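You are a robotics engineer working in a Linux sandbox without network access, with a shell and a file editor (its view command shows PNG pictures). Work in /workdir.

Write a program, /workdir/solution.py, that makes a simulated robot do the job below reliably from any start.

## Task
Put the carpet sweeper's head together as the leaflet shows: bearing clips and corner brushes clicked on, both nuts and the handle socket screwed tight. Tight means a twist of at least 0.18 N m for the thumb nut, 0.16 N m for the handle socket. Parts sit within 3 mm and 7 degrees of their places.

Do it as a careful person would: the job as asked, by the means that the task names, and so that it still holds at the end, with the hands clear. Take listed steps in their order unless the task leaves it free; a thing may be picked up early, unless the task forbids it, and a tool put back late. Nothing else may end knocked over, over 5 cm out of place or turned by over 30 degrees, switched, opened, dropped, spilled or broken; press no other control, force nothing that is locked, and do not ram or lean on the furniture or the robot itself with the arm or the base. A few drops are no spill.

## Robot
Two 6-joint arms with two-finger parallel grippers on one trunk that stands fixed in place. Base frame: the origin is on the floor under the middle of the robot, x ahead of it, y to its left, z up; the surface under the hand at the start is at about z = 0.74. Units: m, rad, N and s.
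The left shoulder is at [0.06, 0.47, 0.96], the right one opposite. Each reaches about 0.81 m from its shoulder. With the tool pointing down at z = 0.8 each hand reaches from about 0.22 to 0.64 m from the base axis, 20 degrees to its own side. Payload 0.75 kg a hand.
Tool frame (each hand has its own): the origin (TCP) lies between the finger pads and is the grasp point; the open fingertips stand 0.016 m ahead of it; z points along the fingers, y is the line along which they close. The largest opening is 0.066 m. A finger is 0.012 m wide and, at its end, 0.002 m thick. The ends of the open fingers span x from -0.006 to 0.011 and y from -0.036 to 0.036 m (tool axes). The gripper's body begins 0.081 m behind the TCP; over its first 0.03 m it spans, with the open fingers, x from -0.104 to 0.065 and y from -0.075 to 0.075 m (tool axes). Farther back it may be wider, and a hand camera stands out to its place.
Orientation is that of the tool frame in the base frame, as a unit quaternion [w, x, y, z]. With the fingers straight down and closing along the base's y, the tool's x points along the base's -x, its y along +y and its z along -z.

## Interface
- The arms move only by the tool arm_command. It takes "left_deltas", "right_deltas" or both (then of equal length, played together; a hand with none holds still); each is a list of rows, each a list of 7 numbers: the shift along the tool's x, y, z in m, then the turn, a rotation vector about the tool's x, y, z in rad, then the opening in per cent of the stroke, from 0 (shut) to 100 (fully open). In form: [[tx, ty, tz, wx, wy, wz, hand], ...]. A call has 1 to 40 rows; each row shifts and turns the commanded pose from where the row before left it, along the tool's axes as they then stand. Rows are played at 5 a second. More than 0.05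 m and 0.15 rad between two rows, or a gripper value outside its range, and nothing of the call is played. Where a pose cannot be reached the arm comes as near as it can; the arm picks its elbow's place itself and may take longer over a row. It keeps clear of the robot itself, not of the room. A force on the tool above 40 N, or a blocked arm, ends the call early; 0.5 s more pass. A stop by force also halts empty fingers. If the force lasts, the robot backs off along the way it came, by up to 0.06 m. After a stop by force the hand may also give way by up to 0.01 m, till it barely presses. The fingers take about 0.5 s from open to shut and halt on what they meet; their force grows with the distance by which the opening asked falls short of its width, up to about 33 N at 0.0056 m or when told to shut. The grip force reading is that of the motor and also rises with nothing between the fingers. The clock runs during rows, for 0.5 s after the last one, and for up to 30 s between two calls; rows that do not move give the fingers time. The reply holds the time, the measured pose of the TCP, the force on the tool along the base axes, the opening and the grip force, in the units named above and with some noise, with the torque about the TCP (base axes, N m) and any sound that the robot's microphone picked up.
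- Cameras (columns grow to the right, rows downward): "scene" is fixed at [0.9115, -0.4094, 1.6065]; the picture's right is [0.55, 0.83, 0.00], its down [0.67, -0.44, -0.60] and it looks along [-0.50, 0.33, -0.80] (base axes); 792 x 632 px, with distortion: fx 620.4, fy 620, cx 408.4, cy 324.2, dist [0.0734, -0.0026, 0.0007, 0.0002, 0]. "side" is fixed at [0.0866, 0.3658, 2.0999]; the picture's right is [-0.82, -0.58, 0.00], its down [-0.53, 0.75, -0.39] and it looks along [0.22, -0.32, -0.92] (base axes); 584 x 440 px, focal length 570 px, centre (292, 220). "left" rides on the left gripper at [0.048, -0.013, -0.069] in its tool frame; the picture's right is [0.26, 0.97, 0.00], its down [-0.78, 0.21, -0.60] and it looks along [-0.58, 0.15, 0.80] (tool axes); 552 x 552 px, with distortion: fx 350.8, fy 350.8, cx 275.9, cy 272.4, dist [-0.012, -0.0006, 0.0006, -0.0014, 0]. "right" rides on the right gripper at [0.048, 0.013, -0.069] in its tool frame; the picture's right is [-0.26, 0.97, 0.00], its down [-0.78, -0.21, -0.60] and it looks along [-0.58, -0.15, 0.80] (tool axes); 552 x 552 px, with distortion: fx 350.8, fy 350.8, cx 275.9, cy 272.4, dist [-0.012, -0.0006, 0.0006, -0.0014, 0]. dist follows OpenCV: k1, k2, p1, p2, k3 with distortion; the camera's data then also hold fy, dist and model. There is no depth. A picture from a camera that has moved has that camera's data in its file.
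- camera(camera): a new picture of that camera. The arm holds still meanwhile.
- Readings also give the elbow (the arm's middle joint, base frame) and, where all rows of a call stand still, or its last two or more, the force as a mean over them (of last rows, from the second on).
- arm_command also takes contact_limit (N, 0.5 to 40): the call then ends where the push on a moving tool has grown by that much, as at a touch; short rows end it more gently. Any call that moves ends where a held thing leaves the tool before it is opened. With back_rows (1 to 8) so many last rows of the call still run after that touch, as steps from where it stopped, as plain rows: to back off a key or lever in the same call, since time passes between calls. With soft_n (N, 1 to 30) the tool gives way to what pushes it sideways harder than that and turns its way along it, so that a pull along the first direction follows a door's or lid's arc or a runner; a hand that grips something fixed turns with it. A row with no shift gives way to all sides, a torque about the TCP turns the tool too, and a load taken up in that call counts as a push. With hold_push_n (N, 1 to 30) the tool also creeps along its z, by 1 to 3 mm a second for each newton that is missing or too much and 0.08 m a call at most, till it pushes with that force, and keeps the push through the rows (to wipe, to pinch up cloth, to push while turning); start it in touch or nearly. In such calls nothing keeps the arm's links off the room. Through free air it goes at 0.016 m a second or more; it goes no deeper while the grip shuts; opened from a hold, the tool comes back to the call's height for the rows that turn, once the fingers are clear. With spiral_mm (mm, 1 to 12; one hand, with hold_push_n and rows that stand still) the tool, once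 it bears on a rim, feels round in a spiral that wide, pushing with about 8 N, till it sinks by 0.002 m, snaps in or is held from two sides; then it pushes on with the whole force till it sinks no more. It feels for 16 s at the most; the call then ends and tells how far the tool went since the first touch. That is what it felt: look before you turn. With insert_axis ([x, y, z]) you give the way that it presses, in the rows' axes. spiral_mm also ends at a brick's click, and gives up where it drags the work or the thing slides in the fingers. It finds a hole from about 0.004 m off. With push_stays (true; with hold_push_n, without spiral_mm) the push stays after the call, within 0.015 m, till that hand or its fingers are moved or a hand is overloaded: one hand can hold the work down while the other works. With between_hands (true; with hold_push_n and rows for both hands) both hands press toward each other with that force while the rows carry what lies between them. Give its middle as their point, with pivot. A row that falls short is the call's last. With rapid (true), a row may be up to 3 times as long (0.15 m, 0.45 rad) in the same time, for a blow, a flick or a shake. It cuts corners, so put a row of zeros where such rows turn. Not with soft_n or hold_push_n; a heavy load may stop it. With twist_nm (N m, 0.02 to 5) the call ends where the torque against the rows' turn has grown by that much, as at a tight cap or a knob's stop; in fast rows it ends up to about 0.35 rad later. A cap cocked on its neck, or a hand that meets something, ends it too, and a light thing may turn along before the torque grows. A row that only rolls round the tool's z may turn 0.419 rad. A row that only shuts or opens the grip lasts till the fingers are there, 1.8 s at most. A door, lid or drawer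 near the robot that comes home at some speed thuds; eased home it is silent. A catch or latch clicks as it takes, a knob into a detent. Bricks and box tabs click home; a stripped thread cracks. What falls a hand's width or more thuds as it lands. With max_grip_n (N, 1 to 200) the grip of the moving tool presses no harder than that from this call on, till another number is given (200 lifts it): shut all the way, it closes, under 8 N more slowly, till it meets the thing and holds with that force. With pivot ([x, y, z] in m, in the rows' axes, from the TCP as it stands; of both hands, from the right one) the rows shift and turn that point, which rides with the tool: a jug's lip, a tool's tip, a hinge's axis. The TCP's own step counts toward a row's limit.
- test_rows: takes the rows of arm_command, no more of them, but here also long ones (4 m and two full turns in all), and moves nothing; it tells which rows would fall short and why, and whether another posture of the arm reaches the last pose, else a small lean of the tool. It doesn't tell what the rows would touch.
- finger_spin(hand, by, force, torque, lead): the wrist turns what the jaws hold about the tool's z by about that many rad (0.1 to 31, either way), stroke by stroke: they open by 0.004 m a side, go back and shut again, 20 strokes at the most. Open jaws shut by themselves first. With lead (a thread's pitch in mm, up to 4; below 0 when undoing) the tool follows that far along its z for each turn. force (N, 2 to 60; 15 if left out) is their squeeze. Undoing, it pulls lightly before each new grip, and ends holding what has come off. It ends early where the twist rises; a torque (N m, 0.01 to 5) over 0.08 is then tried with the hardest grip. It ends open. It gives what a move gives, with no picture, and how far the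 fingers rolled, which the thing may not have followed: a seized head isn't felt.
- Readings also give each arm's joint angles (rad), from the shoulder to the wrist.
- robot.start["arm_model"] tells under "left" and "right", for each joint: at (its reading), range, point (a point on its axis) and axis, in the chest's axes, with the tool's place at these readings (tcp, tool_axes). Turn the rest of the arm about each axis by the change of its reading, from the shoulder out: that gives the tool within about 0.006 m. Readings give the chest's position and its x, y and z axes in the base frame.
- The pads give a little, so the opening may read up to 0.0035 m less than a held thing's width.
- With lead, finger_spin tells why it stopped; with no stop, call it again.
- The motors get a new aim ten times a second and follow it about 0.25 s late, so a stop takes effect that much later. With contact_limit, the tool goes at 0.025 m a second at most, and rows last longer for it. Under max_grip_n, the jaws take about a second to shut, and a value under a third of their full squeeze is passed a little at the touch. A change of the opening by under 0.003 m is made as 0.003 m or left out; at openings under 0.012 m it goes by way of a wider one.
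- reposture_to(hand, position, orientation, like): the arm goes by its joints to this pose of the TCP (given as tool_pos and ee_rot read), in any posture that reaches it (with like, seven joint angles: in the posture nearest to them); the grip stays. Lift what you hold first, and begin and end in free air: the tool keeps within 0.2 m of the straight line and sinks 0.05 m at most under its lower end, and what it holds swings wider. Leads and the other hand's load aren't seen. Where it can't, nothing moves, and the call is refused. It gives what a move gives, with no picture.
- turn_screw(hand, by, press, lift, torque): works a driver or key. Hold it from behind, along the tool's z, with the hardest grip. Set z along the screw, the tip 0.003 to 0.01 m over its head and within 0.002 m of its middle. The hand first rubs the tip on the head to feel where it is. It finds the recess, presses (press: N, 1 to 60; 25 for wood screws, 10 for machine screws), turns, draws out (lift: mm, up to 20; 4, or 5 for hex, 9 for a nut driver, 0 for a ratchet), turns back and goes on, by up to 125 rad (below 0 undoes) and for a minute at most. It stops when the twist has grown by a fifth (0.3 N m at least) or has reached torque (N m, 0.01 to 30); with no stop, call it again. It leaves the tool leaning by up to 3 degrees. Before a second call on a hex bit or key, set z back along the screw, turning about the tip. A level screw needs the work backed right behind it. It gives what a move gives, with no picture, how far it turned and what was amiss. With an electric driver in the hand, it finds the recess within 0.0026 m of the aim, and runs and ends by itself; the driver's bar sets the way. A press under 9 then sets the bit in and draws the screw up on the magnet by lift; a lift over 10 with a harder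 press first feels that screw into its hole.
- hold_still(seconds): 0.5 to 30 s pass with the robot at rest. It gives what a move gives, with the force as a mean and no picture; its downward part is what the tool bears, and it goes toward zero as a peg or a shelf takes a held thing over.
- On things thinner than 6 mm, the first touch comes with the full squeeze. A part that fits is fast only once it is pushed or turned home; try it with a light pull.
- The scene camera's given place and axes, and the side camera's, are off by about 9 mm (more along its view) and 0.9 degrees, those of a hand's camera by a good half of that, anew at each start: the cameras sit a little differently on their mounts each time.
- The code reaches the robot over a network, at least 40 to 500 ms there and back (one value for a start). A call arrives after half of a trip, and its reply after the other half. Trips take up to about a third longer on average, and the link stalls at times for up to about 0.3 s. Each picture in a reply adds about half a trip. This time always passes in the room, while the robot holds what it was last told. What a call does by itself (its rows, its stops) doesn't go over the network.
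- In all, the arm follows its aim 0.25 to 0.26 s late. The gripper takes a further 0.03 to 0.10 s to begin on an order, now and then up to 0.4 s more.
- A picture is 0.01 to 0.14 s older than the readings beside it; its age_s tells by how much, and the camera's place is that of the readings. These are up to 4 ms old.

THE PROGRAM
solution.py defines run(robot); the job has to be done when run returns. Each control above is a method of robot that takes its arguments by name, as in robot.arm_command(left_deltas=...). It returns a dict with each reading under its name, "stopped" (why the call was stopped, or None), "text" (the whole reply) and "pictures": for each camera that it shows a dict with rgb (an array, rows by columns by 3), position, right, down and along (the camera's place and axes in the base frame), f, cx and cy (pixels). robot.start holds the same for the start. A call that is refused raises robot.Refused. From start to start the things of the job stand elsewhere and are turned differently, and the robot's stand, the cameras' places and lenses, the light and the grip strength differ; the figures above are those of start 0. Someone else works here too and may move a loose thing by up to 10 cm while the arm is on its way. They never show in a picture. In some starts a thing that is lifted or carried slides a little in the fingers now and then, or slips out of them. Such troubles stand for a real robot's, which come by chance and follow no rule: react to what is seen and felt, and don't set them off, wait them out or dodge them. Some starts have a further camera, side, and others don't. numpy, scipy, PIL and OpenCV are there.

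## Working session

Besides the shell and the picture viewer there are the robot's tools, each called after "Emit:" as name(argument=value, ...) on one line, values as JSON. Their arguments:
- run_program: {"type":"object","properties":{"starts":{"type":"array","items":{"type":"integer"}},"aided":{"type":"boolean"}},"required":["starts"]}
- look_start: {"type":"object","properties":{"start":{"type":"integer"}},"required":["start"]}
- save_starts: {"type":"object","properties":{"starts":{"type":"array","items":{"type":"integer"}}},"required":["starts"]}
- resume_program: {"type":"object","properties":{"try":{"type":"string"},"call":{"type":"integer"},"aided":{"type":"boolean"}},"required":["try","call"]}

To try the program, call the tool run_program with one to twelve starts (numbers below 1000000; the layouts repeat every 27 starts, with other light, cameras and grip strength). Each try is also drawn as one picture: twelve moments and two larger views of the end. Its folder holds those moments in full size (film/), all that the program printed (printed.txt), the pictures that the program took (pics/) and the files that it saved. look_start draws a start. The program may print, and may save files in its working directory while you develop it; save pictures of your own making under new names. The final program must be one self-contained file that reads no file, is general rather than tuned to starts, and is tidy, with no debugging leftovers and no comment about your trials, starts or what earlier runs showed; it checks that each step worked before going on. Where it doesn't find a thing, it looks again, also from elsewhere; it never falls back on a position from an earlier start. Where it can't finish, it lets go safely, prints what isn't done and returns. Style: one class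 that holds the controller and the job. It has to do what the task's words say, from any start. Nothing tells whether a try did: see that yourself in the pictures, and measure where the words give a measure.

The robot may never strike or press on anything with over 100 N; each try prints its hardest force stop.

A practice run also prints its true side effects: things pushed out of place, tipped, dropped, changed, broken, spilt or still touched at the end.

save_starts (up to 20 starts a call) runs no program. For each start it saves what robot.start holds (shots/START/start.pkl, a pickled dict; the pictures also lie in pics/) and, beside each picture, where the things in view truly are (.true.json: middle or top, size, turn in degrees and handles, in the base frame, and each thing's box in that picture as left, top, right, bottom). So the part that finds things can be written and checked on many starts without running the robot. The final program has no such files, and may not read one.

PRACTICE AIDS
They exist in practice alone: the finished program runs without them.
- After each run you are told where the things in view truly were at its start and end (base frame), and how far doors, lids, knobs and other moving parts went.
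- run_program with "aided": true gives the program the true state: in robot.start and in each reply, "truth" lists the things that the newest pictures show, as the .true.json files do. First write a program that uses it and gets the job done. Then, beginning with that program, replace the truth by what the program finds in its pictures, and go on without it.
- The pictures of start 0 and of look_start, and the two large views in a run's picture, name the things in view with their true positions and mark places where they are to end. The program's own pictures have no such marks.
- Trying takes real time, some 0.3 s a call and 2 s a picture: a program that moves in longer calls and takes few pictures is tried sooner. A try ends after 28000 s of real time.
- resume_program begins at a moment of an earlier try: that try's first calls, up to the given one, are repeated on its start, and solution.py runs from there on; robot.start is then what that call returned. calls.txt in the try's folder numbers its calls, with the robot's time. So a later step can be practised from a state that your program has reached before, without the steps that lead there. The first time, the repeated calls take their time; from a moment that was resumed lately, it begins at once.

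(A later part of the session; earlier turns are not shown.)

```bash
cd /workdir; cat src/kin.py src/shapes.py src/models.py
```

```text
import math
import numpy as np
import cv2

def rot(v):
    """Rotation matrix of a rotation vector."""
    return cv2.Rodrigues(np.asarray(v, float).reshape(3))[0]

def rotvec(R):
    """Rotation vector of a rotation matrix."""
    v = np.array([R[2, 1] - R[1, 2], R[0, 2] - R[2, 0], R[1, 0] - R[0, 1]]) / 2
    s, c = np.linalg.norm(v), (np.trace(R) - 1) / 2
    if s < 1e-4 and c < 0:
        return cv2.Rodrigues(np.ascontiguousarray(R, float))[0].ravel()
    return v * (math.atan2(s, c) / s) if s > 1e-12 else v

def rx(a):
    c, s = math.cos(a), math.sin(a)
    return np.array([[1, 0, 0], [0, c, -s], [0, s, c]])

def ry(a):
    c, s = math.cos(a), math.sin(a)
    return np.array([[c, 0, s], [0, 1, 0], [-s, 0, c]])

def rz(a):
    c, s = math.cos(a), math.sin(a)
    return np.array([[c, -s, 0], [s, c, 0], [0, 0, 1]])

def pose(p=(0, 0, 0), R=None):
    T = np.eye(4)
    T[:3, 3] = p
    if R is not None:
        T[:3, :3] = R
    return T

def inv(T):
    return pose(-T[:3, :3].T @ T[:3, 3], T[:3, :3].T)

def apply(T, P):
    return np.asarray(P, float) @ T[:3, :3].T + T[:3, 3]

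def unit(v):
    v = np.asarray(v, float)
    return v / (np.linalg.norm(v, axis=-1, keepdims=True) + 1e-12)

def quat_matrix(q):
    w, x, y, z = unit(q)
    return np.array([[1 - 2 * (y * y + z * z), 2 * (x * y - w * z), 2 * (x * z + w * y)],
                     [2 * (x * y + w * z), 1 - 2 * (x * x + z * z), 2 * (y * z - w * x)],
                     [2 * (x * z - w * y), 2 * (y * z + w * x), 1 - 2 * (x * x + y * y)]])

def wrap(a):
    return (a + np.pi) % (2 * np.pi) - np.pi

def step_of(d):
    return pose(d[:3], rot(d[3:]))

def gap(A, B):
    """The step that leads from pose A to pose B, in A's axes."""
    D = inv(A) @ B
    return np.concatenate([D[:3, 3], rotvec(D[:3, :3])])

def carried(T):
    """Turns a small step of a frame into that of a pose T which rides on it."""
    A = np.kron(np.eye(2), T[:3, :3].T)
    A[:3, 3:] = T[:3, :3].T @ np.cross(np.eye(3), T[:3, 3]).T
    return A

def spread(shift, turn, T=np.eye(4)):
    """Covariance of a step from T by so many m and rad, along and about the outer axes."""
    root = np.kron(np.eye(2), T[:3, :3].T) * np.concatenate([np.ones(3) * shift, np.ones(3) * turn])
    return root @ root.T

def level(T):
    """The pose without its height and its tilts."""
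    return pose([*T[:2, 3], 0], rz(math.atan2(T[1, 0], T[0, 0])))

def planar(before, after):
    """The level motion that takes two points most nearly to two others."""
    a, b = np.diff(before, axis=0)[0], np.diff(after, axis=0)[0]
    R = rz(math.atan2(b[1], b[0]) - math.atan2(a[1], a[0]))
    return pose((np.mean(after, axis=0) - R @ np.mean(before, axis=0)) * [1, 1, 0], R)

UPPER, FORE, HAND = math.hypot(0.3, 0.06), 0.3, 0.2
CRANK = math.atan2(0.06, 0.3)
SHOULDER = {'left': np.array([0.06, 0.47, 0.96]), 'right': np.array([0.06, -0.47, 0.96])}
LOW = np.array([-3.05, -1.81, CRANK, -3.05, -1.83, -3.05])
HIGH = np.array([3.05, 1.22, 3.1, 3.05, 2.19, 3.05])
FLANGE = ry(np.pi / 2)

def chain(hand, q):
    """Tool pose, and the points and axes of the six joints."""
    s = SHOULDER[hand]
    R0 = rz(q[0])
    elbow = s + R0 @ ry(q[1]) @ np.array([0.06, 0, 0.3])
    R2 = R0 @ ry(q[1] + q[2] - np.pi / 2)
    wrist = elbow + R2[:, 0] * FORE
    R3 = R2 @ rx(q[3])
    R4 = R3 @ ry(q[4])
    T = pose(wrist + R4[:, 0] * HAND, R4 @ rx(q[5]) @ FLANGE)
    return T, np.array([s, s, elbow, wrist, wrist, wrist]), np.array([R0[:, 2], R0[:, 1], R0[:, 1], R2[:, 0], R3[:, 1], R4[:, 0]])

def fk(hand, q):
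    return chain(hand, q)[0]

def jacobian(hand, q):
    T, P, A = chain(hand, q)
    return np.vstack([np.cross(A, T[:3, 3] - P).T, A.T])

def loads(hand, q):
    """Torque of the arm's own weight about each joint, in N m."""
    T, P, A = chain(hand, q)
    hand_at = P[3] + 0.45 * (T[:3, 3] - P[3]) - 0.015 * T[:3, 0]
    weights = ((P[1] + P[2]) / 2, 7.85, 2), ((P[2] + P[3]) / 2, 7.36, 3), (hand_at, 7.85, 6)
    return sum(w * (np.arange(6) < n) * ((p[0] - P[:, 0]) * A[:, 1] - (p[1] - P[:, 1]) * A[:, 0]) for p, w, n in weights)

def stretch(hand, T):
    return np.linalg.norm(T[..., :3, 3] - HAND * T[..., :3, 2] - SHOULDER[hand], axis=-1)

def ik(hand, T):
    """Joint angles for tool poses, with the elbow up; NaN where they are out of reach."""
    w, d = T[..., :3, 3] - HAND * T[..., :3, 2] - SHOULDER[hand], stretch(hand, T)
    d = np.where((d > 0.12) & (d < UPPER + FORE), d, np.nan)
    bend = np.arccos((d * d - UPPER ** 2 - FORE ** 2) / (2 * UPPER * FORE))
    rise = np.arcsin(w[..., 2] / d) + np.arctan2(FORE * np.sin(bend), UPPER + FORE * np.cos(bend))
    turn, dip = np.arctan2(w[..., 1], w[..., 0]), bend - rise
    ahead = np.stack([np.cos(turn) * np.cos(dip), np.sin(turn) * np.cos(dip), -np.sin(dip)], -1)
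    left = np.stack([-np.sin(turn), np.cos(turn), 0 * turn], -1)
    M = np.stack([ahead, left, np.cross(ahead, left)], -2) @ T[..., :3, :3]
    return np.stack([turn, np.pi / 2 - CRANK - rise, bend + CRANK, np.arctan2(M[..., 1, 2], -M[..., 2, 2]),
                     np.arccos(np.clip(M[..., 0, 2], -1, 1)), np.arctan2(M[..., 0, 1], -M[..., 0, 0])], -1)

def reaches(hand, T, margin=0.0):
    """Whether the arm gets to tool poses, well within its joints' ranges and short of being stretched."""
    q, room = ik(hand, T), 0.06 + margin * np.array([5, 2, 2, 15, 5, 15])
    return np.all((q > LOW + room) & (q < HIGH - room), axis=-1) & (q[..., 4] > 0.2 + 10 * margin) & (stretch(hand, T) < 0.594 - margin)
import itertools
import numpy as np
from scipy.linalg import block_diag
from scipy.spatial import ConvexHull
from kin import *

MAT, TABLE, DARK, WOOD, YELLOW, BLUE, RED, STEEL, CREAM, BRASS, GREY, ANY, BRISTLE, GLARE = range(14)
BOTH, UP = (-1, 1), np.array([0, 0, 1.0])


def solid(corners, colour, sharp=True):
    """A convex solid, in mm; only a sharp one shows its edges in a picture."""
    return np.array(corners, float) / 1000, colour, sharp


def box(x, y, z, colour, sharp=True):
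    return solid(list(itertools.product(x, y, z)), colour, sharp)


def cylinder(axis, span, radius, colour, at=(0, 0), sharp=True):
    """A cylinder along an axis (0, 1 or 2); at holds its two other coordinates."""
    sides = 12 if radius < 5 else 24
    turn = np.arange(sides) * 2 * np.pi / sides
    ring = np.column_stack([np.cos(turn), np.sin(turn)]) * radius * (1 + 3.3 / sides ** 2) + at
    return solid(np.vstack([np.insert(ring, axis, end, axis=1) for end in span]), colour, sharp)


def hull(a, b):
    return np.vstack([a[0], b[0]]), *a[1:]


class Shape:
    """A rigid thing made of convex solids, with points along its edges."""

    def __init__(self, solids, step=0.002):
        planes, edges = [], []
        for i, (corners, _, _) in enumerate(solids):
            hull = ConvexHull(corners)
            planes.append(np.unique(hull.equations.round(6), axis=0))
            normal = hull.equations[:, :3]
            for (f, k), g in np.ndenumerate(hull.neighbors):
                if f < g and normal[f] @ normal[g] < 0.9999:
                    a, b = corners[np.delete(hull.simplices[f], k)]
                    n = max(1, round(np.linalg.norm(b - a) / step))
                    along = a + (np.arange(n)[:, None] + 0.5) / n * (b - a)
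                    edges.append(np.hstack([along, np.tile([*(b - a) / n, *normal[f], *normal[g], i], (n, 1))]))
        self.corners = np.vstack([s[0] for s in solids])
        self.low, self.high = self.corners.min(0), self.corners.max(0)
        self.middle, self.radius = (self.low + self.high) / 2, math.dist(self.low, self.high) / 2
        self.colour = np.array([s[1] for s in solids])
        self.planes = np.vstack(planes).astype(np.float32)
        self.first = np.cumsum([0] + [len(p) for p in planes[:-1]])
        P, tangent, a, b, number = np.hsplit(np.vstack(edges), [3, 6, 9, 12])
        number = number.ravel().astype(int)
        over_a, over_b = (self._filling(P + 2e-4 * unit(d)) for d in (a - b, b - a))
        crease = (a * b).sum(1) < 0.8
        seam = crease & ((over_a < 0) != (over_b < 0)) & (np.maximum(over_a, over_b) == self.colour[number])
        seam &= self._filling(P + 2e-4 * (a + b)) < 0
        buried = (over_a >= 0) & (over_b >= 0)
        keep = np.array([s[2] for s in solids])[number] & ~seam & ~buried
        self.point, self.tangent, self.crease = P[keep], tangent[keep], crease[keep]
        self.faces = a[keep], b[keep]
        cell = np.unique(np.floor(P[~buried] / 0.003), axis=0, return_index=True)[1]
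        self.skin = P[~buried][cell]

    def _outside(self, P):
        """How far each point lies outside of each solid."""
        return np.maximum.reduceat(P.astype(np.float32) @ self.planes[:, :3].T + self.planes[:, 3], self.first, axis=1)

    def _filling(self, P):
        d = self._outside(P)
        return np.where(d.min(1) < 0, self.colour[d.argmin(1)], -1)

    def distance(self, P, most):
        """Least distance of the points from the shape, up to most; negative within it."""
        P = P[np.all((P > self.low - most) & (P < self.high + most), axis=1)]
        return min(most, float(self._outside(P).min())) if len(P) else most

    def resting(self, R, at):
        """Its pose when it lies on a level top at this point, turned by R."""
        return pose(np.subtract(at, [0, 0, (self.corners @ R[2]).min()]), R)

    def outline(self, eye):
        """Which edge points are on a crease or a rim as seen from eye."""
        a, b = (((eye - self.point) * n).sum(1) > 0 for n in self.faces)
        return np.flatnonzero((a != b) | (self.crease & a))

    def cast(self, eye, rays, shrink=0.0):
        """For each ray, how many of its lengths away it meets the shape, and the colour there."""
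        rays = np.where(np.abs(rays) < 1e-9, 1e-9, rays)
        depth, colour = np.full(len(rays), np.inf), np.full(len(rays), ANY)
        a, b = (self.low - eye) / rays, (self.high - eye) / rays
        near = np.flatnonzero(np.maximum(np.minimum(a, b).max(1), 0) < np.maximum(a, b).min(1))
        height = (self.planes @ [*eye, 1] + shrink).astype(np.float32)
        for k in np.array_split(near, -(-len(near) // 1000)) if len(near) else ():
            fall = rays[k].astype(np.float32) @ -self.planes[:, :3].T + np.float32(1e-12)
            t = height / fall
            enter = np.maximum.reduceat(np.where(fall > 0, t, 0), self.first, axis=1)
            leave = np.minimum.reduceat(np.where(fall < 0, t, 1e6), self.first, axis=1)
            enter[(enter >= leave) | (enter <= 0)] = np.inf
            depth[k], colour[k] = enter.min(1), self.colour[enter.argmin(1)]
        return depth, colour


class Body:
    """A thing, a hand or a camera, posed on its parent; without a parent, on the board."""

    def __init__(self, kind, local, parent=None, shape=None):
        self.kind, self.local, self.parent, self.shape = kind, local, parent, shape

    @property
    def T(self):
        return self.parent.T @ self.local if self.parent else self.local

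    def apart(self, other, most):
        """Distance between the shapes of two bodies, up to most."""
        M = inv(other.T) @ self.T
        if other.shape.distance(apply(M, [self.shape.middle]), most + self.shape.radius) >= most + self.shape.radius:
            return most
        return min(other.shape.distance(apply(M, self.shape.skin), most), self.shape.distance(apply(inv(M), other.shape.skin), most))

    def overlaps(self, other):
        """Whether the two bodies can't both be where they are said to be."""
        M = inv(other.T) @ self.T
        return any(np.all(np.abs(apply(N, a.shape.middle) - b.shape.middle) < (b.shape.high - b.shape.low) / 2 + 0.002)
                   for a, b, N in ((self, other, M), (other, self, inv(M))))

    def effect(self):
        """The step of the pose, in its own axes, that a change of each of its unknowns makes."""
        return np.eye(6)

    def correct(self, change):
        self.local = self.local @ step_of(change)
from shapes import *


def mirrored(solids, *axes):
    """The solids together with their mirror images along each of the axes."""
    for k in axes:
        solids = solids + [(corners * np.where(np.arange(3) == k, -1, 1), *rest) for corners, *rest in solids]
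    return solids


def frame_solids():
    inner, outer = (70, 73.1), (97, 100)

    def wall(x0, x1, y, bevel):
        side = (x0, 24), (x1, 24), (x0, 32.8), (x1, 32.8), (x0 + 2.1, 34.9), (x1 - bevel, 34.9)
        return solid([(x, v, z) for x, z in side for v in y], DARK)

    quarter = [wall(35.4, 72, inner, 0), wall(35.4, 72, outer, 0), wall(3.4, 28.6, inner, 2.1),
               box((22.1, 24.1), (64, 70), (11.5, 34.9), DARK), box((29, 31), (64, 70), (11.5, 34.9), DARK)]
    end = [box((72.1, 88), (-100, 100), (10, 34.9), DARK), box((22.5, 72.1), (-70, 70), (10, 11.6), DARK),
           box((88, 91.8), (-103.8, 103.8), (12, 23.9), DARK),
           cylinder(2, (34.9, 60.8), 6.9, DARK, (80, 0)), cylinder(2, (60.8, 95.8), 2.9, STEEL, (80, 0))]
    side = [box((-72.1, 72.1), inner, (10, 24), DARK), box((-72.1, 72.1), outer, (10, 24), DARK),
            wall(-28.6, 28.6, outer, 2.1), box((-88, 88), (100, 103.8), (12, 23.9), DARK),
            box((-86.9, -73.1), (100, 134), (10, 14.8), DARK), cylinder(2, (14.8, 26), 2.8, STEEL, (-80, 127))]
    return mirrored(quarter, 0, 1) + mirrored(end, 0) + mirrored(side, 1)


def board_solids():
    solids = [box((-240, 120), (-440, 440), (-0.4, 0), MAT), box((-240, 120), (-440, 440), (-8, -0.4), WOOD)]
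    solids += mirrored([box((93, 101), (-84, 84), (0, 15.8), WOOD)], 0)
    solids += mirrored([box((-65, 65), (105, 113), (0, 15.8), WOOD)], 1)
    for s in BOTH:
        solids += [box((-44, -16), (y + s * 11.5, y + s * 15.5), (0, 28), WOOD) for y in (-220, -278, -336, -394)]
        solids += [box((46, 74), (-310 + s * 69.5, -310 + s * 73.5), (0, 28), WOOD),
                   box((-165, -125), (-60 + s * 45, -60 + s * 55), (0, 9.8), WOOD)]
        solids += [box((x + t * 2, x + t * 12), (160 + s * 58, 160 + s * 68), (0, 18), WOOD)
                   for x in (-145, -205) for t in BOTH]
    return solids


def pan_solids():
    levels = (17, 66.4, -21), (19, 68.5, 9)
    side = solid([(x - t, s * y, z) for x, y, z in levels for t in (0, 2.5) for s in BOTH], BLUE)
    end = solid([(s * x, y - t, z) for x, y, z in levels for t in (0, 2.5) for s in BOTH], BLUE)
    middle = [box((-17, 17), (-66.4, 66.4), (-23, -21), BLUE), box((-15, 15), (-5.8, 5.8), (-21, 23), BLUE)]
    return middle + mirrored([side], 0) + mirrored([end], 1)


def clip_solids():
    leg = solid([(x, y, z) for x in (4.9, 11) for y, z in ((2, -6.7), (4.4, -6.7), (3.8, -14), (4.4, -14))], YELLOW)
    return [box((-11, 11), (-4.4, 4.4), (-6.7, 14), YELLOW)] + mirrored([leg], 0, 1)


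def wheel_solids():
    return [hull(cylinder(1, (-7, 7), 21, DARK), cylinder(1, (-5, 5), 23, DARK)), cylinder(1, (-7.3, 7.3), 16, CREAM),
            cylinder(1, (-11.1, 11.1), 5.3, CREAM), cylinder(1, (-14.5, 14.5), 2.9, STEEL)]


def finger_solids(side):
    tip = [(x, side * y, z) for x, z in ((8.6, 16), (-1.35, 15.1)) for y in (0, 1.5)]
    waist = [(x, side * y, z) for x, z in ((18.2, -34), (-19.6, -34.9)) for y in (5, 23.9)]
    root = [(x, side * y, z) for x, z in ((27, -47), (30, -55), (26, -64), (-30, -58), (-27, -66)) for y in (6, 27)]
    return [solid(tip + waist, DARK), solid(waist + root, DARK, False),
            box((-25, 24), (side * 3, side * 27), (-82, -60), DARK, False)]


SHAPES = {name: Shape(solids) for name, solids in {
    'board': board_solids(),
    'frame': frame_solids(),
    'roller': [cylinder(1, (-62.3, 62.3), 9, ANY, sharp=False), cylinder(1, (-80, 80), 2.9, STEEL),
               cylinder(1, (-61, 61), 19, ANY, sharp=False)] + mirrored([cylinder(1, (78.1, 92), 7.7, DARK)], 1),
    'clip': clip_solids(),
    'wheel': wheel_solids(),
    'pan': pan_solids(),
    'comb': [box((-3.5, 3.5), (-69, 69), (5, 20), GREY), box((-1.5, 1.5), (-57, 57), (-14, 5), ANY, False)]
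            + mirrored([box((-1.5, 1.5), (57, 69), (-20, 5), GREY)], 1),
    'brush': [hull(cylinder(2, (-5, 9.3), 9, CREAM), cylinder(2, (-5, 11), 7.8, CREAM)), cylinder(2, (-11, -5), 17, BRISTLE, sharp=False)],
    'hood': [box((-92.3, 92.3), (-104.3, 104.3), (-24.5, 12), RED), box((-92.6, 92.6), (-17, 17), (12, 24.5), RED)]
            + mirrored([cylinder(2, (24, 24.7), 4, ANY, (80, 0))], 0),
    'yoke': [box((-12, 12), (-92, 92), (-17, -9.3), STEEL), cylinder(2, (-9.3, 2.7), 10.9, STEEL),
             cylinder(2, (2.7, 17), 3.1, STEEL)] + mirrored([cylinder(2, (-10, -9.1), 3.8, ANY, (0, 80))], 1),
    'nut': [cylinder(2, (-3, 6.8), 13, BRASS), cylinder(2, (-7, -3), 8, BRASS), cylinder(2, (-7.1, 7), 2.9, ANY)],
    'socket': [cylinder(2, (-35, 35), 11, DARK), cylinder(2, (-35.2, 0), 4, ANY), cylinder(2, (0, 35.2), 8, ANY)],
    'palm': [box((-27, 27), (-75, 75), (-112, -81), DARK, False), box((36, 68), (-28, 28), (-100, -62), DARK, False),
             solid([(x, y, z) for x, z in ((-27, -112), (-90, -85), (-111, -125), (-70, -148), (-27, -135)) for y in (-25, 25)], DARK, False),
             box((-30, 30), (-33, 33), (-225, -112), DARK, False)],
    -1: finger_solids(-1),
    1: finger_solids(1),
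}.items()}
SHAPES['room'] = Shape([box((-266, 450), (-665, 665), (-40, -8), TABLE, False), box((-280, -266), (-665, 665), (-40, -8), WOOD, False),
                        box((135, 400), (-260, 260), (-8, 260), ANY, False), box((-900, 450), (-700, -665), (-8, 900), ANY, False)], 0.03)
SHAPES['platform'] = Shape([box((-150, 185), (-650, 650), (765, 835), DARK, False)], 0.03)


def on_mat(P):
    """How far inside the mat's edge points lie, as seen from above."""
    board = SHAPES['board']
    return np.minimum(P - board.low, board.high - P)[..., :2].min(-1)


def grips(width, yaw, leans, depths, points=((0, 0, 0),)):
    """Ways to hold a part, each as the tool's pose in the part's axes, the width held and a cost.

    The fingers close along the part's y turned by yaw, lean about that line by up to so many degrees
    and reach one of the depths beyond one of the points. The first depth and point are the best.
    """
    turns = [rz(math.radians(yaw)) @ ry(math.radians(180 + lean)) for lean in range(-min(leans, 165), leans + 1, 15)]
    return [(pose((point + R @ [-3.6, 0, depth - 16]) / 1000, R), width / 1000, 0.12 * i + 0.1 * math.dist(point, points[0]) / 20)
            for R in turns for i, depth in enumerate(depths) for point in points]


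class Kind:
    """What is known of a kind of part; lengths are given in mm and angles in degrees.

    colour: the one to look for. fold: in how many turns about its z it is the same.
    rests: how it may lie on a flat top, as its tilts about x and y and the turn about the vertical after which
    it looks the same; it may be put down in the first so many (stands) of these ways.
    seats and cradles: where such parts belong and where they wait. entry: how far above its seat it first meets the rest.
    lean: how far the hand may lean at the seat.
    """

    def __init__(self, colour, fold, rests, stands, seats, entry, lean, holds, cradles=()):
        self.colour, self.stands, self.entry, self.lean = colour, stands, entry / 1000, math.radians(lean)
        self.turns = np.array([pose(R=rz(2 * np.pi * i / fold)) for i in range(fold)])
        self.rests = [(rx(math.radians(x)) @ ry(math.radians(y)), period) for x, y, period in rests]
        self.seats, self.cradles = ([pose(np.array(p[:3]) / 1000, rz(math.radians(sum(p[3:])))) for p in ps] for ps in (seats, cradles))
        self.grips, self.widths, self.costs = map(np.array, zip(*holds))


KINDS = {
    'roller': Kind(WOOD, 2, [(0, 0, 180)], 0, [(0, 0, 27)], 11, 30, grips(18, 90, 45, (8,)), [(60, -310, 25)]),
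    'clip': Kind(YELLOW, 2, [(90, 0, 360), (0, 0, 180), (180, 0, 180), (0, 90, 360)], 2, [(0, 71.5, 41.6), (0, -71.5, 41.6)],
                 7.5, 45, grips(22, 90, 180, (6, 2.5, -0.5), [(0, 0, 5)])),
    'wheel': Kind(DARK, 2, [(0, 0, 180), (68, 0, 360)], 0, [(x, y, 27) for y in (85, -85) for x in (32, -32)], 13.5, 30,
                  grips(14.6, 0, 45, (-10.5,)), [(-30.5, y, 25) for y in (-220, -278, -336, -394)]),
    'pan': Kind(BLUE, 2, [(0, 0, 180), (0, 94, 360)], 1, [(51.5, 0, 34.6), (-51.5, 0, 34.6)], 23.5, 30,
                grips(11.6, 0, 60, (6,), [(0, 0, 14)])),
    'comb': Kind(GREY, 2, [(0, 0, 180), (0, 87, 360)], 0, [(26.5, 0, 31.6), (-26.5, 0, 31.6)], 23.5, 30,
                 grips(7, 90, 30, (4,), [(0, y, 15) for y in (0, 22, -22)]), [(-145, 160, 22.7), (-205, 160, 22.7)]),
    'brush': Kind(CREAM, 24, [(0, 0, 0), (180, 0, 0), (120, 0, 360)], 1, [(-80, 127, 25.8), (-80, -127, 25.8)],
                  11.5, 15, grips(18, 0, 45, (5, 2), [(0, 0, 4)])),
    'hood': Kind(RED, 2, [(0, 0, 180)], 1, [(0, 0, 48.5)], 35, 30, grips(34, 0, 45, (4, 1.5), [(0, 0, 18)])),
    'yoke': Kind(STEEL, 2, [(0, 0, 180), (0, 108, 360)], 1, [(0, 0, 90, 90)], 23, 15,
                 grips(24, 90, 30, (3,), [(0, 0, -12.5)]), [(-145, -60, 27)]),
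    'nut': Kind(BRASS, 24, [(0, 0, 0), (90, 0, 360), (180, 0, 0)], 1, [(80, 0, 87.7), (-80, 0, 87.7)], 15, 0,
                grips(26, 0, 60, (5, 2), [(0, 0, 2)])),
    'socket': Kind(DARK, 24, [(90, 0, 360), (0, 0, 0), (180, 0, 0)], 2, [(0, 0, 127.7)], 14.5, 0,
                   grips(22, 0, 135, (6,), [(0, 0, z) for z in (10, 22, -5)])),
}


class Part(Body):
    """A part of the sweeper. It is known while its place is, and done once it sits where it belongs."""

    def __init__(self, kind):
        super().__init__(kind, np.eye(4), shape=SHAPES[kind])
        self.known = self.done = False
        self.support = None
```

```bash
cd /workdir; cat src/vision.py src/belief.py src/detect.py
```

```text
import numpy as np
import cv2
from shapes import *

# For each colour: the logarithms of red over green, of blue over green and of the brightness; then their spreads.
PALETTE = np.array([
    [-0.13, -0.15, 4.55, 0.025, 0.025, 0.30], [0.09, -0.25, 4.95, 0.025, 0.06, 0.30],
    [0.04, -0.08, 3.85, 0.04, 0.06, 0.45], [0.26, -0.47, 4.30, 0.05, 0.11, 0.40],
    [0.28, -1.30, 4.75, 0.05, 0.40, 0.33], [-0.42, 0.26, 4.20, 0.18, 0.11, 0.35],
    [1.00, -0.27, 4.35, 0.27, 0.09, 0.36], [0.04, -0.18, 4.75, 0.05, 0.11, 0.46],
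    [0.08, -0.22, 4.90, 0.035, 0.09, 0.45], [0.28, -1.05, 4.60, 0.07, 0.28, 0.50],
    [0.02, -0.09, 4.55, 0.03, 0.05, 0.35], [0.10, -0.25, 4.40, 0.25, 0.35, 0.60],
    [0.04, -0.12, 3.75, 0.05, 0.07, 0.40], [0.10, -0.60, 5.35, 0.09, 0.20, 0.15]], np.float32)


def sample(image, uv):
    flat = uv.reshape(-1, uv.shape[-2], 2).astype(np.float32)
    found = cv2.remap(image, flat, None, cv2.INTER_LINEAR, borderMode=cv2.BORDER_REPLICATE)
    return found.reshape(uv.shape[:-1] + image.shape[2:])


def likeness(hue, colour):
    """Log likelihood of picture values under a colour."""
    centre, width = PALETTE[colour, :3], PALETTE[colour, 3:]
    return -3 * np.log1p((((hue - centre) / width) ** 2).sum(-1) / 3) - np.log(width).sum(-1)


class View:
    """A picture, and the body of the camera that took it."""

    def __init__(self, picture, lens):
        self.lens = lens
        self.told = pose(picture['position'], rot(rotvec(np.array([picture[k] for k in ('right', 'down', 'along')]).T)))
        self.f = np.array([picture['f'], picture.get('fy', picture['f'])])
        self.c = np.array([picture['cx'], picture['cy']])
        self.dist = np.array(picture.get('dist', [0] * 5), float)
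        self.rgb = np.asarray(picture['rgb'])
        self.size = np.array(self.rgb.shape[1::-1])
        self.tone = cv2.GaussianBlur(self.rgb.astype(np.float32), (0, 0), 0.7) + 8
        red, green, blue = cv2.split(self.tone)
        self.hue = np.log(cv2.merge([red / green, blue / green, (red + green + blue) / 3]))
        off, cast = self.hue[::6, ::6].reshape(-1, 3) - PALETTE[MAT, :3], np.zeros(3)
        for width in (0.08, 0.06, 0.04, 0.04):
            w = np.exp(-0.5 * (((off - cast) / [width, width, 0.3]) ** 2).sum(1))
            cast = w @ off / (w.sum() + 30)
        self.hue -= cast.astype(np.float32)

    @property
    def T(self):
        return self.lens.T

    def pixels(self, X):
        """Pixels of points given in the camera's axes."""
        p = X[..., :2] / np.maximum(X[..., 2:], 1e-3)
        x, y = p[..., 0], p[..., 1]
        r2 = np.minimum(x * x + y * y, 4)
        k1, k2, p1, p2 = self.dist[:4]
        bend = np.stack([2 * p1 * x * y + p2 * (r2 + 2 * x * x), p1 * (r2 + 2 * y * y) + 2 * p2 * x * y], -1)
        return (p * (1 + k1 * r2 + k2 * r2 * r2)[..., None] + bend * (r2 < 4)[..., None]) * self.f + self.c

    def project(self, P):
        return self.pixels(apply(inv(self.T), P))

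    def rays(self, uv):
        """Directions through pixels, in the board's axes."""
        X = np.ones((len(uv), 3))
        X[:, :2] = (uv - self.c) / self.f
        for _ in range(2):
            X[:, :2] += (uv - self.pixels(X)) / self.f
        return X @ self.T[:3, :3].T

    def grid(self, step):
        return np.mgrid[step // 2:self.size[1]:step, step // 2:self.size[0]:step][::-1].reshape(2, -1).T.astype(float)

    def shows(self, uv):
        return np.all((uv > 3) & (uv < self.size - 4), axis=-1)

    def cast(self, bodies, rays, shrink=0.0):
        """Depth and colour of what each ray meets first."""
        depth, colour, eye = np.full(len(rays), np.inf), np.full(len(rays), ANY), self.T[:3, 3]
        for body in bodies:
            T = body.T
            d, c = body.shape.cast((eye - T[:3, 3]) @ T[:3, :3], rays @ T[:3, :3], shrink)
            nearer = d < depth
            depth[nearer], colour[nearer] = d[nearer], c[nearer]
        return depth, colour

    def fit(self, body, others, doubt):
        """Lays a body's edges on the picture's: the step there, the doubt left and the share of edges found."""
        edges = Edges(self, body.shape, body.T, others)
        if edges.count < 12:
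            return np.zeros(6), doubt, None
        swing = np.sqrt(np.percentile(((edges.slope @ doubt) * edges.slope).sum(1), 85))
        reach, firm, step = int(np.clip(2.5 * swing + 2, 3, 26)), np.linalg.inv(doubt), np.zeros(6)
        starts = np.random.default_rng(0).multivariate_normal(step, doubt, 2 * reach - 5) * (np.arange(2 * reach - 5) > 0)[:, None]
        for reach in (reach, 3):
            if step.any():
                edges = Edges(self, body.shape, body.T @ step_of(step), others)
                if edges.count < 12:
                    return np.zeros(6), doubt, None
            edges.search(reach)
            change, left, support = edges.settle(starts, step, firm, max(reach / 5, 1.2))
            step, starts = gap(body.T, body.T @ step_of(step) @ step_of(change)), np.zeros((1, 6))
        return step, left, support


class Edges:
    """The edge points of a shape that a view should show, and the picture's edges near each."""

    def __init__(self, view, shape, T, others, most=450):
        M = inv(view.T) @ T
        k = shape.outline(inv(M)[:3, 3])
        X = apply(M, shape.point[k])
        uv = view.pixels(X)
        along = (view.pixels(X + 0.1 * shape.tangent[k] @ M[:3, :3].T) - uv) * 10
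        share = np.minimum(np.linalg.norm(along, axis=1) / 2.5, 1) * (X[:, 2] > 0.015) * view.shows(uv)
        i = np.flatnonzero(np.arange(len(k)) * 0.618034 % 1 < share * min(1, 2 * most / (share.sum() + 1)))
        scene = [Body('', T, shape=shape), *others]
        i = i[view.cast(scene, X[i] @ view.T[:3, :3].T, 1.5e-4)[0] > 1 - 6e-4 / X[i, 2]]
        self.view, self.scene, self.count = view, scene, len(i)
        X = self.X = X[i]
        self.uv, self.along = uv[i], unit(along[i])
        self.normal = self.along[:, ::-1] * [1, -1]
        g = self.normal * view.f / X[:, 2:]
        g = np.column_stack([g, -(g * X[:, :2]).sum(1) / X[:, 2]]) @ M[:3, :3]
        self.slope = np.hstack([g, np.cross(shape.point[k[i]], g)])

    def search(self, reach):
        """Finds the best edges of the picture within so many pixels of each point."""
        steps = np.arange(-reach - 2, reach + 3)
        line = self.uv[:, None] + steps[:, None] * self.normal[:, None]
        tones = [sample(self.view.tone, line + s * self.along[:, None]) for s in (-1.5, 0, 1.5)]
        tone = sum(tones) / 3
        rise = np.linalg.norm(tone[:, 2:] - tone[:, :-2], axis=2)
        before, here, after = rise[:, :-2], rise[:, 1:-1], rise[:, 2:]
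        cross = np.linalg.norm(tones[2] - tones[0], axis=2)[:, 2:-2]
        strength = np.maximum((here - 0.7 * cross) / (tone[:, 2:-2].mean(2) + 14) - 0.03, 0)
        strength *= (here >= before) * (here > after) * self.view.shows(line[:, 2:-2]) / (strength + 0.15)
        strength *= self._sense(sample(self.view.hue, line))
        offset = steps[2:-2] + 0.5 * (after - before) / np.maximum(2 * here - before - after, 1e-6)
        best = np.argsort(-strength, axis=1)[:, :2 + reach // 3]
        self.strength = np.take_along_axis(strength, best, 1)
        self.offset = np.clip(np.take_along_axis(offset, best, 1), -reach - 1, reach + 1)

    def sides(self):
        """The colours that should lie behind and ahead of each point."""
        rays = self.view.rays(np.vstack([self.uv + s * self.normal for s in (-1.5, 1.5)]))
        return self.view.cast(self.scene, rays)[1].reshape(2, -1)

    def _sense(self, hue):
        """How well the change of colour along each line suits the two sides of the edge."""
        a, b = self.sides()
        change = PALETTE[b, :3] - PALETTE[a, :3]
        weight = change / (PALETTE[a, 3:] ** 2 + PALETTE[b, 3:] ** 2)
        full = (weight * change).sum(1)[:, None]
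        share = ((hue[:, 4:] - hue[:, :-4]) * weight[:, None]).sum(2) / (full + 1e-6)
        return np.where((full > 5) & (np.maximum(a, b) < ANY)[:, None], np.clip(0.2 + 2 * share, 0.05, 1), 1)

    def settle(self, starts, behind, firm, blur):
        """Slides the shape from each start to the nearest edges, and gives the best outcome."""
        for sigma in np.geomspace(blur, 0.9, 7):
            miss = (starts @ self.slope.T)[..., None] - self.offset
            w = self.strength * np.exp(-0.5 * (miss / sigma) ** 2)
            total = w.sum(2)
            scale = 1 / (total + 0.12) / (4 * sigma ** 2)
            H = firm + (self.slope.T * (total * scale)[:, None]) @ self.slope
            pull = ((w * miss).sum(2) * scale) @ self.slope + (starts + behind) @ firm
            starts = starts - np.linalg.solve(H, pull[..., None])[..., 0]
        best = np.argmax(np.log(total + 0.12).sum(1) / 4 - (((starts + behind) @ firm) * (starts + behind)).sum(1) / 2)
        self.found = total[best] / (total[best] + 0.12)
        return starts[best], np.linalg.inv(H[best]), self.found.mean()
from shapes import *


class Arm(Body):
    """A tool frame. It truly lies off its reading by joint offsets, by sag and by a small rest."""

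    REST = spread(0.0006, 0.003)
    DOUBT = block_diag(np.diag([0.03] * 6 + [0.003, 0.005, 0.015, 0.015]) ** 2, REST)

    def __init__(self, hand, base, q):
        super().__init__(hand, None, base)
        self.q, self.error = q, np.zeros(16)
        self.correct(0)

    def bent(self, q):
        """The true joint angles at the readings q."""
        return q + self.error[:6] + np.pad(self.error[6:10] * loads(self.kind, q)[1:5], 1)

    def correct(self, change):
        self.error += change
        self.local = fk(self.kind, self.bent(self.q)) @ step_of(self.error[10:])

    def effect(self):
        J = np.kron(np.eye(2), self.local[:3, :3].T) @ jacobian(self.kind, self.bent(self.q))
        return np.hstack([J, (J * loads(self.kind, self.q))[:, 1:5], np.eye(6)])

    def angles(self, T):
        """The readings at which the tool truly stands at T; NaN if there are none."""
        q = ik(self.kind, inv(self.parent.T) @ T @ inv(step_of(self.error[10:])))
        return 2 * q - self.bent(q - self.error[:6]) - self.error[:6]


class Belief:
    """A Kalman filter over the unknowns of all bodies."""

    def __init__(self):
        self.at, self.P = {}, np.zeros((0, 0))

    def reset(self, body, doubt):
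        """Takes the body's pose on its parent as known only so well, whatever was known before."""
        if body not in self.at:
            self.at[body] = slice(len(self.P), len(self.P) + len(doubt))
            self.P = np.pad(self.P, (0, len(doubt)))
        k = self.at[body]
        self.P[k] = self.P[:, k] = 0
        self.P[k, k] = doubt
        return body

    def loosen(self, body, doubt):
        self.P[self.at[body], self.at[body]] += doubt

    def jacobian(self, body, seen_from=None):
        """How the body's pose, as seen from another body, depends on the unknowns."""
        J = carried(body.local) @ self.jacobian(body.parent) if body.parent else np.zeros((6, len(self.P)))
        if body in self.at:
            J[:, self.at[body]] += body.effect()
        return J - carried(inv(seen_from.T) @ body.T) @ self.jacobian(seen_from) if seen_from else J

    def doubt(self, body, seen_from=None):
        J = self.jacobian(body, seen_from)
        return J @ self.P @ J.T

    def attach(self, body, parent):
        """From now on the body rides on this parent."""
        J, k = self.jacobian(body, parent), self.at[body]
        self.P[k] = J @ self.P
        self.P[:, k] = self.P @ J.T
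        body.local, body.parent = inv(parent.T) @ body.T if parent else body.T, parent

    def move(self, arm, q):
        """The arm stands at new readings; the farther it went, the less of its small rest still holds."""
        kept = math.exp(-np.linalg.norm(q - arm.q) / 0.5)
        k = slice(self.at[arm].stop - 6, self.at[arm].stop)
        self.P[k] *= kept
        self.P[:, k] *= kept
        self.P[k, k] += (1 - kept ** 2) * arm.REST
        arm.q = q
        arm.error[10:] *= kept
        arm.correct(0)

    def update(self, J, before, step, after):
        """A fit has moved the pose with the Jacobian J by step, and its doubt from before to after."""
        gain = self.P @ J.T @ np.linalg.inv(before)
        change = gain @ step
        self.P -= gain @ (before - after) @ gain.T
        self.P = (self.P + self.P.T) / 2
        for body, k in self.at.items():
            body.correct(change[k])

    def measure(self, J, step, noise):
        """The pose with the Jacobian J was measured to lie a step away."""
        before = J @ self.P @ J.T + noise
        self.update(J, before, step, before * 0)
import copy
from vision import *
from models import *


def lying_flat(kind, T, within):
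    """The pose in which a part near T lies flat on the mat or on the table; None if that is too far from T."""
    shape, rests = SHAPES[kind], KINDS[kind].rests[:KINDS[kind].stands]
    ups = np.array([rest[2] @ turn[:3, :3] for rest, _ in rests for turn in KINDS[kind].turns]).reshape(-1, 3)
    if np.max(ups @ T[2, :3], initial=0) > 0.98:
        R = rot(np.cross(T[:3, :3] @ ups[np.argmax(ups @ T[2, :3])], UP)) @ T[:3, :3]
        flat = shape.resting(R, [*T[:2, 3], 0 if on_mat(T[:3, 3]) > 0 else -0.008])
        if np.abs(apply(flat - T, shape.corners)[:, 2]).max() < within:
            return flat


class Search:
    """Looks in a view for parts, among what the known bodies don't explain."""

    def __init__(self, view, bodies):
        self.view, self.bodies, self.maps = copy.copy(view), [Body(body.kind, body.T, shape=body.shape) for body in bodies], {}
        self.view.lens = Body('lens', view.T)
        rays = view.rays(view.grid(4))
        depth, colour = view.cast(bodies, rays)
        rows = len(range(2, view.size[1], 4))
        self.depth = np.minimum(depth, 5).reshape(rows, -1)
        self.spot = view.T[:3, 3] + rays.reshape(rows, -1, 3) * self.depth[..., None]
        self.like = [likeness(view.hue, c) for c in range(GLARE)]
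        for c in (YELLOW, BRASS):
            self.like[c] = np.maximum(self.like[c], likeness(view.hue, GLARE))
        self.known = np.max(self.like, axis=0) - 2
        for c in np.unique(colour):
            where = cv2.dilate((colour == c).reshape(rows, -1).astype(np.uint8), np.ones((2, 2)))
            where = cv2.resize(where, tuple(view.size), interpolation=cv2.INTER_NEAREST) > 0
            self.known[where] = np.maximum(self.known, self.like[c])[where]
        self.like[ANY] = np.max(self.like[DARK:], axis=0) - 1

    def odds(self, colour):
        """For each pixel, how much better this colour explains it than the known bodies do."""
        if colour not in self.maps:
            self.maps[colour] = np.clip(self.like[colour] - self.known, 0 if colour == BRISTLE else -2, 2)
        return self.maps[colour]

    def paint(self, kind, T, shifts):
        """How well the colours suit a part at T, moved by each of the shifts in pixels: 1 at best."""
        view, shape = self.view, SHAPES[kind]
        corners = view.project(apply(T, shape.corners))
        uv = corners.min(0) + np.ptp(corners, axis=0) * (np.mgrid[-3:19, -3:19].reshape(2, -1).T + 0.5) / 16
        depth, colour = view.cast([Body(kind, T, shape=shape)], view.rays(uv))
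        inside = np.isfinite(depth)
        rim = (cv2.dilate(inside.reshape(22, 22).astype(np.uint8), np.ones((5, 5))).ravel() > 0) & ~inside
        at = uv + shifts[:, None]
        cell = np.clip(at // 4, 0, np.array(self.depth.shape[::-1]) - 1).astype(int)
        seen = view.shows(at) & (rim | (self.depth[cell[..., 1], cell[..., 0]] > depth - 0.015))
        worth = -1.3 * rim * np.maximum(sample(self.odds(KINDS[kind].colour), at), 0)
        for c in np.unique(colour[inside]):
            k = inside & (colour == c)
            worth[:, k] = sample(self.odds(c), at[:, k])
        return (worth * seen).sum(1) / (2 * inside.sum() + 1)

    def seeds(self, kind, wanted):
        """Pixels around which there is most of the part's colour, and the height of what lies behind them."""
        size = np.sort(SHAPES[kind].high - SHAPES[kind].low) * self.view.f[0] / np.median(self.depth) / 4
        heat = cv2.resize(np.maximum(self.odds(KINDS[kind].colour), -0.3), self.depth.shape[::-1], interpolation=cv2.INTER_AREA)
        heat = cv2.GaussianBlur(heat, (0, 0), min(0.28 * math.sqrt(size[1] * size[2]), 20))
        peaks = np.argwhere((heat == cv2.dilate(heat, np.ones((5, 5)))) & (heat > 0.12) & wanted(self.spot) & (self.spot[..., 2] < 0.1))
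        return [(peak[::-1] * 4.0 + 2, self.spot[(*peak, 2)]) for peak in sorted(peaks, key=lambda peak: -heat[tuple(peak)])]

    def guesses(self, kind, seed, level):
        """Poses in which the part may lie around a pixel, for each of its ways to rest or to lean; the best first."""
        view, shape, eye = self.view, SHAPES[kind], self.view.T[:3, 3]

        def placed(uv, R, tops):
            ray = view.rays(uv[None])[0]
            for top in tops:
                point = eye + ray * (top - (shape.corners @ R[2]).min() - eye[2]) / min(ray[2], -0.1)
                if on_mat(point) > 0:
                    break
            return pose(point, R)

        ways = [(rest, period, np.eye(3), (0, -0.008) if level < 0.03 else (level,)) for rest, period in KINDS[kind].rests]
        point = placed(seed, ways[0][0], (0,))[:3, 3]
        if abs(on_mat(point) + shape.radius / 3) < 0.6 * shape.radius + 0.006:
            outward = unit([on_mat(point) - on_mat(point + 1e-4 * axis) for axis in np.eye(3)])
            most = math.asin(min(0.8, 0.02 / shape.radius))
            ways += [(*ways[0][:2], rot(np.cross(UP, outward) * tilt), (-0.008,)) for tilt in np.linspace(most, 0.1, int(most / 0.14) + 1)]
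        for rest, period, lean, tops in ways:
            found = []
            for yaw in range(0, max(period, 1), 20 if shape.radius < 0.05 else 10):
                R, uv = lean @ rz(math.radians(yaw)) @ rest, seed
                for reach in (0.6, 0.15):
                    T = placed(uv, R, tops)
                    shifts = np.mgrid[-3:4, -3:4].reshape(2, -1).T / 3 * reach * shape.radius * view.f / math.dist(eye, T[:3, 3])
                    scores = self.paint(kind, T, shifts)
                    uv = uv + shifts[scores.argmax()]
                found.append((scores.max(), placed(uv, R, tops)))
            yield sorted(found, key=lambda guess: -guess[0])

    def find(self, kind, wanted, count=3, care=2):
        """Likely poses of such a part at the wanted spots, each after its grade; the best first."""
        found = []
        for seed, level in self.seeds(kind, wanted)[:count]:
            guesses = [guess for way in self.guesses(kind, seed, level) for guess in way[:care]]
            least = max(0.03, max(guess[0] for guess in guesses) - 0.15 * care)
            graded = [self.grade(kind, T) for score, T in guesses if score > least]
            found += sorted(graded, key=lambda g: -g[0])[:care - 1]
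        return sorted(found, key=lambda g: -g[0])

    def grade(self, kind, T):
        """Fits a part near T. Its grade is the sum of how well its edges and its colours agree, each up to 1.

        Away from the mat's edge, lying flat is likelier than any other pose.
        """
        shape, flat = SHAPES[kind], lying_flat(kind, T, 0.002)
        slack = 0.002 + 0.03 * shape.radius
        leans = abs(on_mat(T[:3, 3])) < shape.radius and abs(KINDS[kind].rests[0][0][2] @ T[2, :3]) > 0.55
        tries = [(T, spread([slack, slack, 0.0015], [0.07, 0.07, 0.1], T), 0.04 if leans else 0.2)]
        if flat is not None:
            tries.append((flat, spread([slack, slack, 6e-4], [0.008, 0.008, 0.1], flat), 0))
        graded = []
        for T, doubt, odd in tries:
            step, _, support = self.view.fit(Body(kind, T, shape=shape), self.bodies, doubt)
            T = T @ step_of(step)
            graded.append(((support or 0) + self.paint(kind, T, np.zeros((1, 2)))[0] - odd, T))
        return max(graded, key=lambda g: g[0])
```

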